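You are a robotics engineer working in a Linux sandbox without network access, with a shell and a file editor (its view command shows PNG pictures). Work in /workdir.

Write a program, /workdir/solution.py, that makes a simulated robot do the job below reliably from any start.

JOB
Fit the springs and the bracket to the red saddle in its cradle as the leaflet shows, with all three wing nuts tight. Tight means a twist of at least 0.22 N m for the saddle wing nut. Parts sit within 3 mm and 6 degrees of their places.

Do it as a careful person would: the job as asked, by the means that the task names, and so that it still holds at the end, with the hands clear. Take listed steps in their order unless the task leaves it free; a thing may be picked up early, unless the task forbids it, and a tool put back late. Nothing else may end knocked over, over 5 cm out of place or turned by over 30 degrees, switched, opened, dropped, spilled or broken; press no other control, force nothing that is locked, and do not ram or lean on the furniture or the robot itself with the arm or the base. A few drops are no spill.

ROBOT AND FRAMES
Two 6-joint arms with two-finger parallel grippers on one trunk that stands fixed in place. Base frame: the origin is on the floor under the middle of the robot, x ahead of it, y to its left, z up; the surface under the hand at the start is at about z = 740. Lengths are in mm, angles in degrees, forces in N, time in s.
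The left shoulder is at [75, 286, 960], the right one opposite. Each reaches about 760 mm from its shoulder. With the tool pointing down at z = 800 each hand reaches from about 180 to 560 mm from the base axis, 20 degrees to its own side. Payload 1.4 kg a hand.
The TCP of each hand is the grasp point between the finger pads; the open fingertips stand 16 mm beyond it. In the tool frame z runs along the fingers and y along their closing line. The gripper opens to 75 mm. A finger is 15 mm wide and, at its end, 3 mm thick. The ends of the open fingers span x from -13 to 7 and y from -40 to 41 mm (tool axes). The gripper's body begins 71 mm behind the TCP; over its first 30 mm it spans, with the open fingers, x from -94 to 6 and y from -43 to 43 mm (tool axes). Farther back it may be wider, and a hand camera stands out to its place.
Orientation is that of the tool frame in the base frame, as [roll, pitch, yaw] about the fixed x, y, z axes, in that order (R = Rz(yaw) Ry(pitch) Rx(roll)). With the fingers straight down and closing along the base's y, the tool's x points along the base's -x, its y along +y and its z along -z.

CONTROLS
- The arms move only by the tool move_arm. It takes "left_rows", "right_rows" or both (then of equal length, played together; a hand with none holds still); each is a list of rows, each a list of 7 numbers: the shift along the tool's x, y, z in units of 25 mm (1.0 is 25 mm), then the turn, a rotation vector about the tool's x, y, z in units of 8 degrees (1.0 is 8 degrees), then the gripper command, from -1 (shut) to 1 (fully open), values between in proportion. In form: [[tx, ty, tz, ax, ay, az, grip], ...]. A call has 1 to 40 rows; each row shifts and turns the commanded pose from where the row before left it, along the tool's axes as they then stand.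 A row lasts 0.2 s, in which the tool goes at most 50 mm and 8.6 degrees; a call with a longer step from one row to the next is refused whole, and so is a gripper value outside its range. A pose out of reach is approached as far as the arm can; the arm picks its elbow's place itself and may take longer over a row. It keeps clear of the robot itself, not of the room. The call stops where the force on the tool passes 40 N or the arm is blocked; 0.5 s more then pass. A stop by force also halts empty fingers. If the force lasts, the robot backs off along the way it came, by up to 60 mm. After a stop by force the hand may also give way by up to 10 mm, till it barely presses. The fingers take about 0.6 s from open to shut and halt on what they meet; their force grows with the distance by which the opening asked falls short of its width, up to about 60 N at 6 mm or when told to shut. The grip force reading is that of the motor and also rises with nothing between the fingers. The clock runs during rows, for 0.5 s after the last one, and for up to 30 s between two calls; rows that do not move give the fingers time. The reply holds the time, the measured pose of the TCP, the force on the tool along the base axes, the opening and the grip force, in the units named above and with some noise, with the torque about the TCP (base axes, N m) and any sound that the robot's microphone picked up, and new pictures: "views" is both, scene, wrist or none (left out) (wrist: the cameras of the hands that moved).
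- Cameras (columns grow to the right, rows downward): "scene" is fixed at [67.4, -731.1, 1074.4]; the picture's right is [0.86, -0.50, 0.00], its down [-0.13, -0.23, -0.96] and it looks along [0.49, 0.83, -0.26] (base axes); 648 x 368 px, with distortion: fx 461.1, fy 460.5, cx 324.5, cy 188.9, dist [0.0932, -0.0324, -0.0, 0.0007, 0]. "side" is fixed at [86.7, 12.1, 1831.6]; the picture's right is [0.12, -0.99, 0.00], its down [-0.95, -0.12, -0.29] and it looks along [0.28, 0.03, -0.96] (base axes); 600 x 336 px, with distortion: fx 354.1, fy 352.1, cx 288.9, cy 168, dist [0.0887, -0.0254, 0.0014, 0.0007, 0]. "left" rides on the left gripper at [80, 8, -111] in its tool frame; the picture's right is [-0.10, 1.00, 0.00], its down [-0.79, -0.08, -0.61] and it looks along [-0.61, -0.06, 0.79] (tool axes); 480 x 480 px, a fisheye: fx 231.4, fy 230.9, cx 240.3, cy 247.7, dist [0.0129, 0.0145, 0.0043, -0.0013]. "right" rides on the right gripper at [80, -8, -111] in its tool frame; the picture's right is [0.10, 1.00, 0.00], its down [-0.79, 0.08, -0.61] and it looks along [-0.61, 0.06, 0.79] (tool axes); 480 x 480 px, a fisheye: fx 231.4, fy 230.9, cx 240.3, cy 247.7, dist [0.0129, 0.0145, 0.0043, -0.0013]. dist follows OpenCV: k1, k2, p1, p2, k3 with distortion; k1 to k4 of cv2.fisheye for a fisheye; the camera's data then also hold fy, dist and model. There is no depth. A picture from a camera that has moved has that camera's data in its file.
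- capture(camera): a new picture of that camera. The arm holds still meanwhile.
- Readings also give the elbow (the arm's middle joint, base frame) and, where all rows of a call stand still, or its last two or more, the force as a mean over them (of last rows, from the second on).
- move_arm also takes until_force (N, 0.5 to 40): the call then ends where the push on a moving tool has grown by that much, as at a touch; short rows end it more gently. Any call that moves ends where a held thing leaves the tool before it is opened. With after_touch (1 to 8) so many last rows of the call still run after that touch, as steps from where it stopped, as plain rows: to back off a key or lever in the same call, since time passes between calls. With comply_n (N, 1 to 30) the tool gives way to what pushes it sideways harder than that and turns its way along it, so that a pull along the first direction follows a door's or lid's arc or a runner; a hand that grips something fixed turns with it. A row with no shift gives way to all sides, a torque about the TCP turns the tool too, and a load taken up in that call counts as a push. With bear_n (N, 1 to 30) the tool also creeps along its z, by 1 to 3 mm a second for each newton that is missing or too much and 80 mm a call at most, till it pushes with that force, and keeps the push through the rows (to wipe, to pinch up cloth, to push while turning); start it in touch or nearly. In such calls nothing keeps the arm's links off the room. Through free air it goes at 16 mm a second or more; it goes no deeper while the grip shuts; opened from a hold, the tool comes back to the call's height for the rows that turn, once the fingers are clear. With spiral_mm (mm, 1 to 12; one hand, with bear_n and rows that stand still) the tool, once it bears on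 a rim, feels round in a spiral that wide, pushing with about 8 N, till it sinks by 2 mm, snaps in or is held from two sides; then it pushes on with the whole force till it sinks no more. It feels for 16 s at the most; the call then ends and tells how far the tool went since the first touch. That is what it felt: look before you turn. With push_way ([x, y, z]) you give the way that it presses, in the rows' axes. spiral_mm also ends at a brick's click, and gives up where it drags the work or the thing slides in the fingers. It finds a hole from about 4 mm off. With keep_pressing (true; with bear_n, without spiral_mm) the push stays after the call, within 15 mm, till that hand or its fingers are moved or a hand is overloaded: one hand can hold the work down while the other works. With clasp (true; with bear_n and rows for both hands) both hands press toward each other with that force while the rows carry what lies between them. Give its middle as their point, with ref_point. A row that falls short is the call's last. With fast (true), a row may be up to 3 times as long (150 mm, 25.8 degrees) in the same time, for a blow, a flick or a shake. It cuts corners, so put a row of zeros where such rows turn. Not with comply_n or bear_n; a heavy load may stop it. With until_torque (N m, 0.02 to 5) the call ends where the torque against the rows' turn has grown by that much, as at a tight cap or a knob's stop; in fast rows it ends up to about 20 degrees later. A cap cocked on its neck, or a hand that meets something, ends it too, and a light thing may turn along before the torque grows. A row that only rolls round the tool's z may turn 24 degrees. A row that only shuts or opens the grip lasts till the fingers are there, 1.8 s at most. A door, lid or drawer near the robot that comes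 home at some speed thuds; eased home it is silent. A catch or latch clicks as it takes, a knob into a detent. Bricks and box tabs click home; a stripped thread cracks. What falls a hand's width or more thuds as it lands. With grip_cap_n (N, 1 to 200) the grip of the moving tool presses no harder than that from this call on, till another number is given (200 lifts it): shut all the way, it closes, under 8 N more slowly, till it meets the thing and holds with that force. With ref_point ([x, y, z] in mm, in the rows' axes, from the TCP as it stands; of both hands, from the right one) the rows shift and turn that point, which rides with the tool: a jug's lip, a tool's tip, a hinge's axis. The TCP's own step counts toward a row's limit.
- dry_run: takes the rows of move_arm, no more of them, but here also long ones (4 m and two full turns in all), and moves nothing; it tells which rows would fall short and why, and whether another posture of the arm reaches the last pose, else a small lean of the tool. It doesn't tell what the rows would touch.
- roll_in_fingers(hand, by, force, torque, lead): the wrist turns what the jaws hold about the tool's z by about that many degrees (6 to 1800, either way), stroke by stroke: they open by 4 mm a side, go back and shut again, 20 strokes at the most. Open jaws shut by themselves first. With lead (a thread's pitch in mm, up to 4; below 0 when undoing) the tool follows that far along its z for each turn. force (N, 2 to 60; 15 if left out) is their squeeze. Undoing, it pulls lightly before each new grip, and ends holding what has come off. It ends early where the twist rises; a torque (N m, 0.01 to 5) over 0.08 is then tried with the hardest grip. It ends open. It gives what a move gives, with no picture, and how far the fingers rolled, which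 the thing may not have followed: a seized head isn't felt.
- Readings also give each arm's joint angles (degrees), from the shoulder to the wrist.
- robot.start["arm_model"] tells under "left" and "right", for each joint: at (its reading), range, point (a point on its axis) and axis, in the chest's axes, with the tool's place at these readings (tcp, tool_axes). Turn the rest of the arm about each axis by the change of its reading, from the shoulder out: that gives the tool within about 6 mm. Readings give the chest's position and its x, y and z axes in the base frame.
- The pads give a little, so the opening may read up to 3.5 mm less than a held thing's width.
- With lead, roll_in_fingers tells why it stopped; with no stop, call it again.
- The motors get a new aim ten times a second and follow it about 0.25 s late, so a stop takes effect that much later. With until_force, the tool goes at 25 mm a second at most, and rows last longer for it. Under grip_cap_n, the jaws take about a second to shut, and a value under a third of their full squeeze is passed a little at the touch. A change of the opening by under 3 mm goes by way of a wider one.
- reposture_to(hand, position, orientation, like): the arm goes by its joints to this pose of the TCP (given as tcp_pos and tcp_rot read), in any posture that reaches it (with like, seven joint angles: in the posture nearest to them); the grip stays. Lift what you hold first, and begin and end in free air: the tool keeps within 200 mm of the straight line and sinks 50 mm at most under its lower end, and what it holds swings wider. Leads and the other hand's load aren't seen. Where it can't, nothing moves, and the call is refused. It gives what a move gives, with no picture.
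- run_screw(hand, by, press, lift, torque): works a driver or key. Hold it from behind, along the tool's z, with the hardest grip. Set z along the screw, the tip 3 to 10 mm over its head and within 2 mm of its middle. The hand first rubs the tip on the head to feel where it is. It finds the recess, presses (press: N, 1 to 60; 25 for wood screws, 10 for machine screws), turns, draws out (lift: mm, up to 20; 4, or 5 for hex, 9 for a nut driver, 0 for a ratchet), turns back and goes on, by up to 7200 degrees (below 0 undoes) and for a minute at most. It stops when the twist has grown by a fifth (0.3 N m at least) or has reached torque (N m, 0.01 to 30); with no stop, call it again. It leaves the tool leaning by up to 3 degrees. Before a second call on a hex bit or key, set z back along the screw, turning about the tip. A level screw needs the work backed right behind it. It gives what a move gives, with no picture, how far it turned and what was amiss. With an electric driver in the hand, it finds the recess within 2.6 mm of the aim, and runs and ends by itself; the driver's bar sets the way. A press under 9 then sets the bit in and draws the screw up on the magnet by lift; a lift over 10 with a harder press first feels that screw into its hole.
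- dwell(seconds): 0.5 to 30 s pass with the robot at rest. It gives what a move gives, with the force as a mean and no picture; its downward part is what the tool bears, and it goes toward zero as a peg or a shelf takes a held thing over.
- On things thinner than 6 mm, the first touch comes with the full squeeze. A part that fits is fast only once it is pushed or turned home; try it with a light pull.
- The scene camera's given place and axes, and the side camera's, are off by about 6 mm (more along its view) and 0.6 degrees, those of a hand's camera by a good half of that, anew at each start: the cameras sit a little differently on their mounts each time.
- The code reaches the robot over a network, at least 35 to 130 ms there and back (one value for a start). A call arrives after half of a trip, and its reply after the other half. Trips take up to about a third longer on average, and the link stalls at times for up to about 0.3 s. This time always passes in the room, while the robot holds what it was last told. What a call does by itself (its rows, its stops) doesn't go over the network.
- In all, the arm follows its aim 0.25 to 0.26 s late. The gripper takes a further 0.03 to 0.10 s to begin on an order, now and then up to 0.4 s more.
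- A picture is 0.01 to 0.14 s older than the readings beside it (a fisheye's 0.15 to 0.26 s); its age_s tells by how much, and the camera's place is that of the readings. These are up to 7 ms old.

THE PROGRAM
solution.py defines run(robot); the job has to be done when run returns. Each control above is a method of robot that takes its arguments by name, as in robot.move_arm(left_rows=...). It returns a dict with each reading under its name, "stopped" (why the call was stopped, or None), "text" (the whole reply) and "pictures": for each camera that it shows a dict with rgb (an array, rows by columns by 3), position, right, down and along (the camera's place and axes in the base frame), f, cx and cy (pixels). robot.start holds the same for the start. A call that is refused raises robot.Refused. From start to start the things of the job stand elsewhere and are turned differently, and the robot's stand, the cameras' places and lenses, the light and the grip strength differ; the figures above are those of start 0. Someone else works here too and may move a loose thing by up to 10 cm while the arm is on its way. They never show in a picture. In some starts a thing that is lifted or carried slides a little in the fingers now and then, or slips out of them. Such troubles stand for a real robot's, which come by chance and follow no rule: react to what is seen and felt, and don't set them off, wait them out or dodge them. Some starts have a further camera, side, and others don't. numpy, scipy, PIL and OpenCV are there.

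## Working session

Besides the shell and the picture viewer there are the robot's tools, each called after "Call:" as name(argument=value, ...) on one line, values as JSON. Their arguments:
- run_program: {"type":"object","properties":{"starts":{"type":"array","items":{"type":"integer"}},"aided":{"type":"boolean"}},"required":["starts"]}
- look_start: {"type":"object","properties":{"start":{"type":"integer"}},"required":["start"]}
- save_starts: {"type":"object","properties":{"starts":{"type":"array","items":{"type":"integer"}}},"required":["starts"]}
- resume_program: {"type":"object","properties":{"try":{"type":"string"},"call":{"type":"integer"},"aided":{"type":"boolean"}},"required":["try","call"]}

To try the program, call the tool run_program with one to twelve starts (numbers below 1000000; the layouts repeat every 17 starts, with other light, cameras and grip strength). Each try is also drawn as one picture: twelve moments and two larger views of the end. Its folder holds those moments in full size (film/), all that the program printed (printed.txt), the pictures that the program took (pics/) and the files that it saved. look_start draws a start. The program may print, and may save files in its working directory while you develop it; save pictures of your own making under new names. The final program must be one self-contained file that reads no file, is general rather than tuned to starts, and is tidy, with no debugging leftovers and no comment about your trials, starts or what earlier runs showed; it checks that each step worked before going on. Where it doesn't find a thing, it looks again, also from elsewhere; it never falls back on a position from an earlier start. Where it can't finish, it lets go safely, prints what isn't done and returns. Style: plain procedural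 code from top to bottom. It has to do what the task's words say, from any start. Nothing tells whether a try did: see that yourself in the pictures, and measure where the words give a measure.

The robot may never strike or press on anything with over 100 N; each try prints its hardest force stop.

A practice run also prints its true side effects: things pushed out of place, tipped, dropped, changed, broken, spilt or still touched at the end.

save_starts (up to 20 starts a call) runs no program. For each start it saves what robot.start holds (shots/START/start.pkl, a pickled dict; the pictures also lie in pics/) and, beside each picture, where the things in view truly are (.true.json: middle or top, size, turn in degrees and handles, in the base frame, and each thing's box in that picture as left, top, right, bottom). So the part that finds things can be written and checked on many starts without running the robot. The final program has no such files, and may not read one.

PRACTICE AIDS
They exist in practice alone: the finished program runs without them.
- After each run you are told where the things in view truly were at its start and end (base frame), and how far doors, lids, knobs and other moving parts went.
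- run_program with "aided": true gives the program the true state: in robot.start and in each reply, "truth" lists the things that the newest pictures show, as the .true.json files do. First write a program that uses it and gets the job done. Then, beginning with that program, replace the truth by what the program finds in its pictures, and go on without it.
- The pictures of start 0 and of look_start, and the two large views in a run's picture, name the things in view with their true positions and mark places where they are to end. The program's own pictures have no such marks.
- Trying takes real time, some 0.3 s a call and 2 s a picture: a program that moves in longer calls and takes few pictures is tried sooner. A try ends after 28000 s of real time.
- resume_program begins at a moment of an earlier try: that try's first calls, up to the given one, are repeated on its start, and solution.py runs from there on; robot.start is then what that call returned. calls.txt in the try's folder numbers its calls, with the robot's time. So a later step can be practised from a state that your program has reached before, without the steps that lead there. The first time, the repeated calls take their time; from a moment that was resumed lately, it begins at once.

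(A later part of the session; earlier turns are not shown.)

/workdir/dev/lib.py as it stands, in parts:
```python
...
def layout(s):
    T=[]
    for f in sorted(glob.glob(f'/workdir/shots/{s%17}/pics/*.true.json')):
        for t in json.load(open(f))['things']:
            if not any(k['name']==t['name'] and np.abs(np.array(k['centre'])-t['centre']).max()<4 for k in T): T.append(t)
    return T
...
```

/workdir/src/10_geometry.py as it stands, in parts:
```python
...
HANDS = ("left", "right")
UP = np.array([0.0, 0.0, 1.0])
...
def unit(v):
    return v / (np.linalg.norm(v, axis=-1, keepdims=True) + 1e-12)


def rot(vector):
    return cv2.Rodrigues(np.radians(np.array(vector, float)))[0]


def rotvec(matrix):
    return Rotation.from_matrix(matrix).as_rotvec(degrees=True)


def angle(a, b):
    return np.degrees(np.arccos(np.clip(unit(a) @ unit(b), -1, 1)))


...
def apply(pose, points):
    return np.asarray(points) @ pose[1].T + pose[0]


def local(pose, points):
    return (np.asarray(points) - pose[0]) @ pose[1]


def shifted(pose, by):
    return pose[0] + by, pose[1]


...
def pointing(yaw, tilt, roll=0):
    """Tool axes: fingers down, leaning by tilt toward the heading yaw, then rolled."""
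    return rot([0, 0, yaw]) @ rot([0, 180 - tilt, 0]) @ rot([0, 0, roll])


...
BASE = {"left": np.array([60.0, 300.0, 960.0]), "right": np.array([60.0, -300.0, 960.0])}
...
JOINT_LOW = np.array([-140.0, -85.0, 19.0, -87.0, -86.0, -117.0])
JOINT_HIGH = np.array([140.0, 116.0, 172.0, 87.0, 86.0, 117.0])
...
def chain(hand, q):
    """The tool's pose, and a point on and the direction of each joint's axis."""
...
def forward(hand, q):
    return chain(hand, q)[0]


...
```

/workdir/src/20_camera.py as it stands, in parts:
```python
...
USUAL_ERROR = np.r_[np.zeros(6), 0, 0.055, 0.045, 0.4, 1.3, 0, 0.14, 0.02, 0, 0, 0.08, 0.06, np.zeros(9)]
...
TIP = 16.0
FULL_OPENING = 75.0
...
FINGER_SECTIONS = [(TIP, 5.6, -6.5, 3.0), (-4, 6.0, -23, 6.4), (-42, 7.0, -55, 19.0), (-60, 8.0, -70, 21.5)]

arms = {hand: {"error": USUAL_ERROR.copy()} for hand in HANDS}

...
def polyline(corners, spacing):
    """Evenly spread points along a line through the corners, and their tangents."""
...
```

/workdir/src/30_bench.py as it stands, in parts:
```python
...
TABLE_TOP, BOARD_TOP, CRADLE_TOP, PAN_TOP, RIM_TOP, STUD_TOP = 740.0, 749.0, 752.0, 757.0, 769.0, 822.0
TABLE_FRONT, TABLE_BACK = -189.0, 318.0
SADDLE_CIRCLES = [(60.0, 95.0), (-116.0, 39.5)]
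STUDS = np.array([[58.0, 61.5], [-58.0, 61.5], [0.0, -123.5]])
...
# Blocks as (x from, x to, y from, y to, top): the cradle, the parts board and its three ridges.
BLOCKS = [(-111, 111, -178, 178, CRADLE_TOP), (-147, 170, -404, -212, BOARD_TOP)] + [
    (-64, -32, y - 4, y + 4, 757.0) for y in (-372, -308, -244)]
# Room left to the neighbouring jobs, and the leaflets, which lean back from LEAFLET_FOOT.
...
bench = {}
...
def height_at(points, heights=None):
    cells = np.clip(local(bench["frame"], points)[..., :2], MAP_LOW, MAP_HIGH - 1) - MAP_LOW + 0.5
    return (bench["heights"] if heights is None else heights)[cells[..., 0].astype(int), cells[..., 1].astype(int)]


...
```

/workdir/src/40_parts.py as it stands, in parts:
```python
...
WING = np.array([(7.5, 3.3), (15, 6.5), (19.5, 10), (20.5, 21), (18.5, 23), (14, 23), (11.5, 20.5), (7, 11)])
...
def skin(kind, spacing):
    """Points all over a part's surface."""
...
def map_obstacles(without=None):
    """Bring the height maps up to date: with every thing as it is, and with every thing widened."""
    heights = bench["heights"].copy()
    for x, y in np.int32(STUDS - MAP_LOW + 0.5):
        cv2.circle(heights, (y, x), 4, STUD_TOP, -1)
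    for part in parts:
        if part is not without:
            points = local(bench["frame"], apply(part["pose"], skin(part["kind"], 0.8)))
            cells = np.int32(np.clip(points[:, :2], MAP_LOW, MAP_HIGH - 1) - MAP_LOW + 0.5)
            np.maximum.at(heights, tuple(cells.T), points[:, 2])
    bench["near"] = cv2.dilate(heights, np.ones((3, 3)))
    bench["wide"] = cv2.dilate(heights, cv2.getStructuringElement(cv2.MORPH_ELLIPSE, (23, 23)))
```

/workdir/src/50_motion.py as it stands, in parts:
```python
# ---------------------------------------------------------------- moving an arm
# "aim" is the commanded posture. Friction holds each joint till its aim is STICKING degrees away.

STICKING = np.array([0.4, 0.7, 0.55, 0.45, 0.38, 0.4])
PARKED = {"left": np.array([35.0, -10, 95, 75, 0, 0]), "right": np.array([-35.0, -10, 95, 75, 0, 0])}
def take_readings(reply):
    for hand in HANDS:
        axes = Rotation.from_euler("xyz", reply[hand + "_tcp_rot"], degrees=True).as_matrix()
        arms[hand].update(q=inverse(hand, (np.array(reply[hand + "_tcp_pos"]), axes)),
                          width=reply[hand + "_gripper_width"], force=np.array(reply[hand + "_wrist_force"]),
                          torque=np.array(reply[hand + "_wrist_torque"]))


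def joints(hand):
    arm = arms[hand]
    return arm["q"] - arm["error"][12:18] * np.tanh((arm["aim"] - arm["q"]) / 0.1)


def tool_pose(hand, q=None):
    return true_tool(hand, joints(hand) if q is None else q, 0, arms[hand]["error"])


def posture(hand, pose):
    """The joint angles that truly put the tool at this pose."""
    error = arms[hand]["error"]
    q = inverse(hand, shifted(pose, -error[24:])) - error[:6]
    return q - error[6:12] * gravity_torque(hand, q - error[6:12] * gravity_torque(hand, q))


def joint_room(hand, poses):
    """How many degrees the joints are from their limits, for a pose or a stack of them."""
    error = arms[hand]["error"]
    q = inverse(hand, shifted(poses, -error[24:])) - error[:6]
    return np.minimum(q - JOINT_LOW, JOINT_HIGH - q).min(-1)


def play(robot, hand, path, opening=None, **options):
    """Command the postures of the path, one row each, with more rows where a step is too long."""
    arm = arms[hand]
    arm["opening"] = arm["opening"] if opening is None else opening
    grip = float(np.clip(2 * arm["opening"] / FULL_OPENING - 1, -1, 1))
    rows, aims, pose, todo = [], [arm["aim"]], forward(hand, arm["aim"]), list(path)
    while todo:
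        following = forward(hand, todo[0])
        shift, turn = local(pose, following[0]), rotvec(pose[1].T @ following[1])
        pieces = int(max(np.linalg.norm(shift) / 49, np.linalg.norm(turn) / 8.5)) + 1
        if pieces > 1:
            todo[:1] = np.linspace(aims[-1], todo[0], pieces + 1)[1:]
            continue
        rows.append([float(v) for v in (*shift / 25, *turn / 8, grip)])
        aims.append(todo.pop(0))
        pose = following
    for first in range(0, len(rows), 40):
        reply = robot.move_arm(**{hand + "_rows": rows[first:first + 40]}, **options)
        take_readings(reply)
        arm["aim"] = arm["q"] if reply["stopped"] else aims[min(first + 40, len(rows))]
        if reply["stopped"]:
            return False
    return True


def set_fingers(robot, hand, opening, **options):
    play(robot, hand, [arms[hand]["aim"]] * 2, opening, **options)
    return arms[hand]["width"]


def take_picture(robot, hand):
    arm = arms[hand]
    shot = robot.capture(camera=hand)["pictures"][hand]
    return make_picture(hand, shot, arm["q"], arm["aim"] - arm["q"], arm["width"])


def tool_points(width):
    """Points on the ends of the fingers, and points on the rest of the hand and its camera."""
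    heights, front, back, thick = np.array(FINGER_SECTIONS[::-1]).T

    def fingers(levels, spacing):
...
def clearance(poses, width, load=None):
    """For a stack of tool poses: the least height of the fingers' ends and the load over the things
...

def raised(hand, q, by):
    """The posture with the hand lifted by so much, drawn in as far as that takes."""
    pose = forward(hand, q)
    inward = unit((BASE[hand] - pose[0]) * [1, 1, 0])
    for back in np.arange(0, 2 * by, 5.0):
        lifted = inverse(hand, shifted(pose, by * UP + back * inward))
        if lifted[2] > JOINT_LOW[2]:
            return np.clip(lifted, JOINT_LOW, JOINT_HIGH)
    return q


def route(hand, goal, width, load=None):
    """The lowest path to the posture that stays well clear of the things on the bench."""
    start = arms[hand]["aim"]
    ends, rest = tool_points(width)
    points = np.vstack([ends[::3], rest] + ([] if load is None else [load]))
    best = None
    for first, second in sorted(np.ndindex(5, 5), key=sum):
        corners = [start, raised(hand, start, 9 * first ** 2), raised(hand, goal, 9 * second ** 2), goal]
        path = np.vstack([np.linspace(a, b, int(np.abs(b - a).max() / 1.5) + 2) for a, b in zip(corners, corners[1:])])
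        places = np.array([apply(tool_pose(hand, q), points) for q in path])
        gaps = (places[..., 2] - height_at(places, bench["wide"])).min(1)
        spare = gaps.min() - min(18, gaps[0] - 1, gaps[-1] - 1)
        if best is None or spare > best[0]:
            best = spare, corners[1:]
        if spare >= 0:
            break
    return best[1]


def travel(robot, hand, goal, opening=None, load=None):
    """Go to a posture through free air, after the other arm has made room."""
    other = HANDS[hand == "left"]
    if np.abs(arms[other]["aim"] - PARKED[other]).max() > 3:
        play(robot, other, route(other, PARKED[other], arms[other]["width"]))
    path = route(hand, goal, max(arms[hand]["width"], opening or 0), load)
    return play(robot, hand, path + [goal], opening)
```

View /workdir/tmp/a.png

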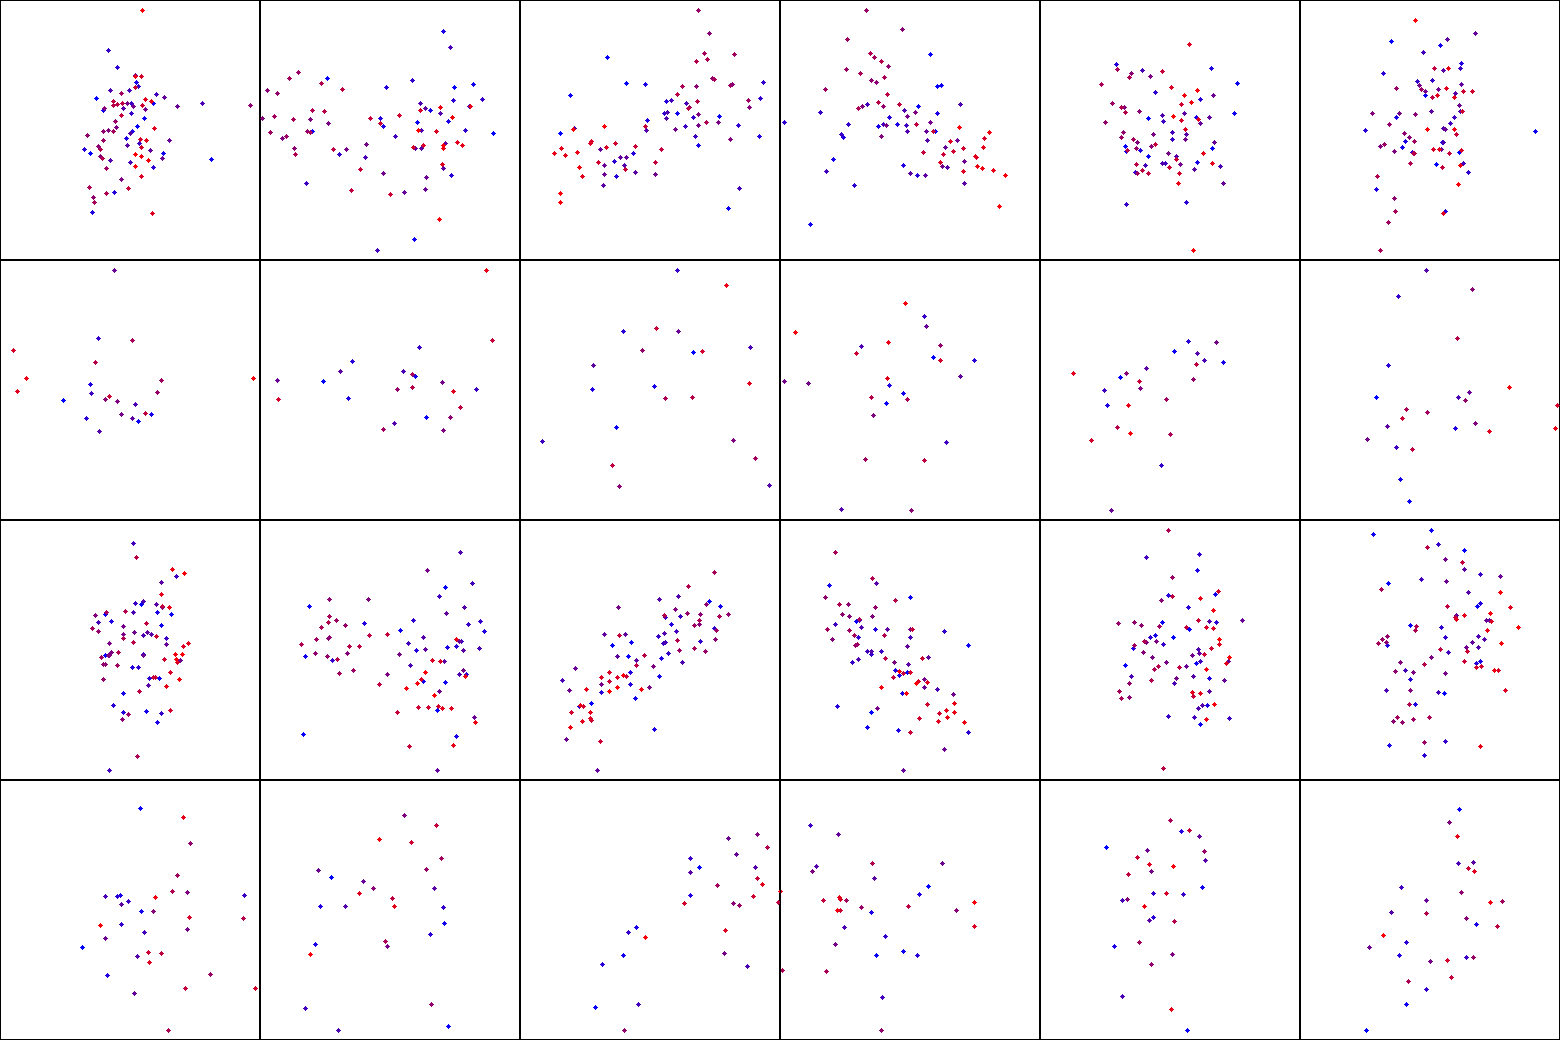

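```bash
cd /workdir && python - <<'E'
import re
s=open('src/30_bench.py').read()
s=s.replace("TABLE_FRONT, TABLE_BACK = -189.0, 318.0","TABLE_FRONT, TABLE_BACK = -191.0, 318.0")
s=s.replace("SADDLE_CIRCLES = [(60.0, 95.0), (-116.0, 39.5)]","SADDLE_CIRCLES = [(60.7, 94.3), (-116.7, 39.8)]")
s=s.replace("""BLOCKS = [(-111, 111, -178, 178, CRADLE_TOP), (-147, 170, -404, -212, BOARD_TOP)] + [
    (-64, -32, y - 4, y + 4, 757.0) for y in (-372, -308, -244)]""","""BLOCKS = [(-111, 111, -178, 178, CRADLE_TOP), (-147, 171, -405, -214, BOARD_TOP)] + [
    (-64, -34, y - 4, y + 4, 757.0) for y in (-373.5, -309.5, -245.5)]""")
open('src/30_bench.py','w').write(s)
s=open('src/40_parts.py').read()
s=s.replace('bench["near"] = cv2.dilate(heights, np.ones((3, 3)))','bench["near"] = cv2.dilate(heights, np.ones((5, 5)))')
open('src/40_parts.py','w').write(s)
s=open('src/50_motion.py').read()
i=s.index('def play(');j=s.index('def take_picture(')
s=s[:i]+'''def play(robot, hand, path, opening=None, **options):
    """Command the postures of the path, one row each, with more rows where a step is too long."""
    arm = arms[hand]
    arm["opening"] = arm["opening"] if opening is None else opening
    grip = float(np.clip(2 * arm["opening"] / FULL_OPENING - 1, -1, 1))
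    rows, aims, pose, todo = [], [arm["aim"]], forward(hand, arm["aim"]), list(path)
    while todo:
        following = forward(hand, todo[0])
        shift, turn = local(pose, following[0]), rotvec(pose[1].T @ following[1])
        pieces = int(max(np.linalg.norm(shift) / 49, np.linalg.norm(turn) / 8.5)) + 1
        if pieces > 1:
            todo[:1] = np.linspace(aims[-1], todo[0], pieces + 1)[1:]
            continue
        rows.append([float(v) for v in (*shift / 25, *turn / 8, grip)])
        aims.append(todo.pop(0))
        pose = following
    for first in range(0, len(rows), 40):
        reply = robot.move_arm(**{hand + "_rows": rows[first:first + 40]}, **options)
        take_readings(reply)
        if reply["stopped"] or "out of reach" in reply["text"]:
            arm.update(aim=arm["q"], astray=True)
            return False
        arm["aim"] = aims[min(first + 40, len(rows))]
    return True


def set_fingers(robot, hand, opening, **options):
    play(robot, hand, [arms[hand]["aim"]] * 2, opening, **options)
    return arms[hand]["width"]


def leaning(hand, q, force):
    """How far the joints' aims have to lead for the tool to push with this force."""
    (tcp, _), points, axes = chain(hand, q)
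    return (np.cross(tcp - points, force) * axes).sum(1) / 1000 / STIFFNESS


def follow(robot, hand, poses, press=0.0, opening=None, **options):
    """Take the tool through the poses, one row each, with each joint's aim leading by its friction."""
    trailing, path = joints(hand), []
    for pose in poses:
        q = posture(hand, pose)
        trailing = np.clip(trailing, q - 0.3, q + 0.3)
        path.append(q + FRICTION * np.tanh((q - trailing) / 0.12) + leaning(hand, q, -press * UP))
    return play(robot, hand, np.clip(path, JOINT_LOW - 2, JOINT_HIGH + 2), opening, **options)


def glide(robot, hand, goal, speed=50.0, **options):
    """Move the tool along a straight line, slowing down toward its end."""
    start = tool_pose(hand)
    shift, turn = goal[0] - start[0], rotvec(goal[1] @ start[1].T)
    count = int(max(np.linalg.norm(shift), 2 * np.linalg.norm(turn)) / (0.13 * speed)) + 2
    shares = np.sin(np.linspace(0, np.pi / 2, count + 1)[1:])
    return follow(robot, hand, [(start[0] + t * shift, rot(t * turn) @ start[1]) for t in shares], **options)


'''+s[j:]
i=s.index('def raised(')
s=s[:i]+'''def raised(hand, q, by):
    """The posture with the hand lifted from the shoulder by about so much."""
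    points = chain(hand, q)[1]
    lift = np.degrees(by / np.linalg.norm(points[3] - points[1]))
    return np.clip(q + lift * np.array([0, -1, 0, 0.8, 0, 0]), JOINT_LOW, JOINT_HIGH)


def route(hand, goal, width):
    """The corners of the lowest path to the posture that stays well clear of the things on the bench."""
    start, held = arms[hand]["aim"], arms[hand]["held"]
    ends, rest = tool_points(width)
    points = np.vstack([ends[::3], rest] + ([apply(held["grip"], skin(held["kind"], 8))] if held else []))

    def gaps(a, b):
        path = np.linspace(a, b, int(np.abs(b - a).max() / 1.5) + 2)
        places = np.array([apply(tool_pose(hand, q), points) for q in path])
        return (places[..., 2] - height_at(places, bench["wide"])).min(1)

    lifts = (0, 25, 50, 80, 120, 170)
    ways_out = [[raised(hand, q, by) for by in lifts] for q in (start, goal)]
    dips = [[min(gap.min() - min(gap[0] - 2, 12), 0) for gap in map(partial(gaps, ways[0]), ways)] for ways in ways_out]
    best = None
    for first, second in sorted(np.ndindex(len(lifts), len(lifts)), key=sum):
        corners = [start, ways_out[0][first], ways_out[1][second], goal]
        margin = min(12 + np.abs(goal - start).max(), 32)
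        spare = min(gaps(*corners[1:3]).min() - margin, 0) + dips[0][first] + dips[1][second]
        if best is None or spare > best[0] + 1:
            best = spare, corners
        if spare >= 0:
            break
    return best[1]


def paced(hand, corners):
    """Rows that speed up and slow down smoothly from each corner to the next."""
    path = []
    for a, b in zip(corners, corners[1:]):
        length = max(np.abs(b - a).max() / 5.5, np.linalg.norm(forward(hand, b)[0] - forward(hand, a)[0]) / 35)
        if length > 0.01:
            steps = np.minimum(np.hanning(int(length) + 4)[1:-1], 0.6)
            path += list(a + np.outer(np.cumsum(steps) / steps.sum(), b - a))
    return path + [corners[-1]] * 2


def travel(robot, hand, goal, opening=None):
    """Go to a posture through free air, after the other arm has made room."""
    other = HANDS[hand == "left"]
    if np.abs(arms[other]["aim"] - PARKED[other]).max() > 3:
        play(robot, other, paced(other, route(other, PARKED[other], arms[other]["width"])))
    corners = route(hand, goal, max(arms[hand]["width"], opening or 0))
    return play(robot, hand, paced(hand, corners), opening)


'''
s=s.replace('''# "aim" is the commanded posture. Friction holds each joint till its aim is STICKING degrees away.

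STICKING = np.array([0.4, 0.7, 0.55, 0.45, 0.38, 0.4])''','''# "aim" is the commanded posture. A moving joint trails it by FRICTION degrees; a joint that is
# held back pushes with STIFFNESS N m for each further degree.

FRICTION = np.array([0.28, 0.5, 0.4, 0.33, 0.33, 0.33])
STIFFNESS = np.radians([80.0, 80, 80, 10, 10, 10])''')
open('src/50_motion.py','w').write(s)
s=open('src/20_camera.py').read()
s=s.replace('arms = {hand: {"error": USUAL_ERROR.copy()} for hand in HANDS}','arms = {hand: {"error": USUAL_ERROR.copy(), "opening": FULL_OPENING, "held": None} for hand in HANDS}')
open('src/20_camera.py','w').write(s)
E
cat > src/60_plan.py <<'E'
# ---------------------------------------------------------------- planning grips and placings
# The band of each part that the fingers hold: (radius, z from, z to).

BANDS = {"pad": (16, 0, 7), "spring": (14, 18, 40), "spacer": (13, 21, 43), "cup": (15.5, 7, 10),
         "bracket": (11.2, 46, 74), "washer": (11, 0, 2), "nut": (8, 1, 11)}
TILTS = np.arange(-45, 86, 2.5)
HOVER = 30.0


def contacts(part, direction):
    """The points of the part that a finger meets which closes on it from that direction."""
    radius, low, high = BANDS[part["kind"]]
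    inward = direction @ part["pose"][1]
    points = radius * unit(inward * [1, 1, 0]) + np.outer(np.linspace(low, high, 5), UP)
    if part["kind"] == "nut":
        wing = np.insert(polyline(WING, 2)[0], 1, 0, axis=1)
        points = np.vstack([points, wing, wing * [-1, 1, 1]])
    return apply(part["pose"], points[points @ inward > (points @ inward).max() - 0.8])


def depth_in_fingers(poses, points):
    """For a stack of tool poses: how far inside the finger's face the best of the points lies."""
    x, _, z = np.moveaxis((points - poses[0][:, None]) @ poses[1], 2, 0)
    _, front, back, _ = FINGER_SECTIONS[0]
    return np.minimum(np.minimum(TIP - z, front - x), 0.77 * (x - back) + 0.64 * (TIP - z)).max(1)


def ease(hand, poses, rise):
    """A score of how easily the arm takes these poses and rises from them; below 0 it cannot."""
    room = np.minimum(joint_room(hand, poses), joint_room(hand, shifted(poses, rise * UP)))
    return np.minimum(room - 1, 0.5 + 0.1 * np.minimum(room, 25))


def grips(part, hand, squeeze=14.0):
    """The ways to take the part with the fingers closing level, best first."""
    found = []
    for yaw in np.arange(0, 360, 5.0) + np.degrees(np.arctan2(part["pose"][1][1, 0], part["pose"][1][0, 0])):
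        closing = pointing(yaw, 0)[:, 1]
        sides = contacts(part, closing), contacts(part, -closing)
        span = sides[0].mean(0) - sides[1].mean(0)
        skew, opening = angle(span, closing), span @ closing + squeeze
        if skew > 24:
            continue
        axes = np.array([pointing(yaw, tilt) for tilt in TILTS])
        tips = np.c_[5.6 * np.clip(TILTS / 40, -1.15, 1), 0 * TILTS, 0 * TILTS + TIP]
        poses = sides[1].mean(0) + span / 2 - 9 * UP - (axes @ tips[..., None])[..., 0], axes
        ends, rest = clearance(poses, opening)
        lift = np.maximum(np.where(ends < 3, -ends, 0), 5 - rest)
        poses = shifted(poses, np.outer(lift, UP))
        depth = np.minimum(*(depth_in_fingers(poses, side) for side in sides))
        easy = ease(hand, poses, HOVER)
        score = np.minimum(depth, 6) + easy + 0.1 * np.minimum(rest + lift, 20) - 0.04 * np.abs(TILTS) - 0.2 * skew
        found += [{"hand": hand, "tool": (poses[0][i], axes[i]), "tilt": TILTS[i], "opening": opening,
                   "width": span @ closing, "touch": ends[i] + lift[i] < 0.1, "score": score[i]}
                  for i in np.flatnonzero((depth > 1.2) & (easy > 0))]
    return sorted(found, key=lambda grip: -grip["score"])


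E
cat > dev/t_plan.py <<'E'
exec(open('dev/lib.py').read())
KIND={'rubber pad':'pad','coil spring':'spring','nose spacer':'spacer','spring cup':'cup','saddle bracket':'bracket','saddle washer':'washer','saddle wing nut':'nut','pedal block':'block'}
for s in range(17):
    T=layout(s);b=np.array([t for t in T if t['name']=='pedal block'][0]['centre']);c=b+[20,524,0]
    print(s,c[:2],'studs rL',[int(np.linalg.norm(c[:2]+x-BASE['left'][:2])) for x in STUDS],'rR',[int(np.linalg.norm(c[:2]+x-BASE['right'][:2])) for x in STUDS])
    print('    ',' '.join('%s:%d/%d%s'%(KIND[t['name']][:3],np.linalg.norm((t['centre']-BASE['left'])[:2]),np.linalg.norm((t['centre']-BASE['right'])[:2]),'(t%d)'%t['tilt'] if t['tilt']>3 else '') for t in sorted(T,key=lambda t:t['name']) if t['name'] in KIND and t['name']!='pedal block'))
E
python dev/t_plan.py
```

```text
0 [465. 189.] studs rL [465, 350, 467] rR [719, 650, 545]
     spr:662/369 spr:801/700 spa:672/451 pad:355/417 pad:741/603(t28) pad:474/361 bra:484/931 was:498/425 was:602/426 was:582/375 nut:636/514 nut:549/328 nut:646/268 cup:555/473 cup:831/652
1 [515. 139.] studs rL [522, 409, 536] rR [716, 638, 553]
     spr:844/700 spr:617/493 spa:573/501(t69) pad:537/333(t19) pad:437/418 pad:381/508 bra:418/856 was:546/406 was:688/472 was:678/532 nut:498/361(t42) nut:823/716 nut:723/463 cup:812/506 cup:759/448
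2 [515.  89.] studs rL [534, 424, 564] rR [682, 600, 526]
     spr:636/507 spr:797/428 spa:885/677 pad:328/576 pad:701/550 pad:753/493 bra:530/882 was:700/497 was:679/452 was:728/435 nut:750/341 nut:704/308(t120) nut:588/296 cup:487/371 cup:803/505(t6)
3 [465. 189.] studs rL [465, 350, 467] rR [719, 650, 545]
     spr:722/519 spr:587/235(t90) spa:663/355 pad:488/482 pad:586/469 pad:734/605(t32) bra:448/891 was:512/436(t41) was:476/366 was:595/389(t24) nut:635/532 nut:507/313 nut:436/437(t85) cup:736/441 cup:721/672
4 [465. 189.] studs rL [465, 350, 467] rR [719, 650, 545]
     spr:834/681 spr:738/462 spa:708/554 pad:370/404 pad:639/554 pad:760/654 bra:408/855 was:540/460 was:546/361 was:574/430 nut:679/493 nut:666/299 nut:428/415(t15) cup:611/485 cup:328/477
5 [465. 189.] studs rL [465, 350, 467] rR [719, 650, 545]
     spr:560/563(t57) spr:570/450 spa:680/458 pad:378/407 pad:486/376 pad:779/560 bra:399/861 was:542/475 was:549/395 was:520/343 nut:648/561 nut:317/478 nut:784/652 cup:615/439 cup:603/516
6 [465. 189.] studs rL [465, 350, 467] rR [719, 650, 545]
     spr:616/549 spr:623/476 spa:678/294 pad:686/391 pad:738/468 pad:783/672 bra:413/875 was:510/419 was:565/489 was:539/382(t33) nut:751/698 nut:270/561 nut:531/528(t7) cup:800/615 cup:330/477
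7 [415. 239.] studs rL [413, 297, 400] rR [728, 669, 546]
     spr:679/622(t90) spr:655/429 spa:700/681 pad:736/600 pad:468/483 pad:691/502 bra:423/918 was:428/396 was:463/341 was:514/354 nut:417/323 nut:578/532 nut:552/419 cup:527/461 cup:280/475
8 [465. 189.] studs rL [465, 350, 467] rR [719, 650, 545]
     spr:825/641 spr:669/306 spa:678/621 pad:384/402 pad:621/540 pad:778/712 bra:573/965 was:487/391 was:634/462 was:548/339 nut:577/246(t120) nut:714/413 nut:685/533 cup:284/530 cup:583/461Traceback (most recent call last):
  File "/workdir/dev/t_plan.py", line 4, in <module>
    T=layout(s);b=np.array([t for t in T if t['name']=='pedal block'][0]['centre']);c=b+[20,524,0]
                           ~~~~~~~~~~~~~~~~~~~~~~~~~~~~~~~~~~~~~~~~~~^^^
IndexError: list index out of range
```

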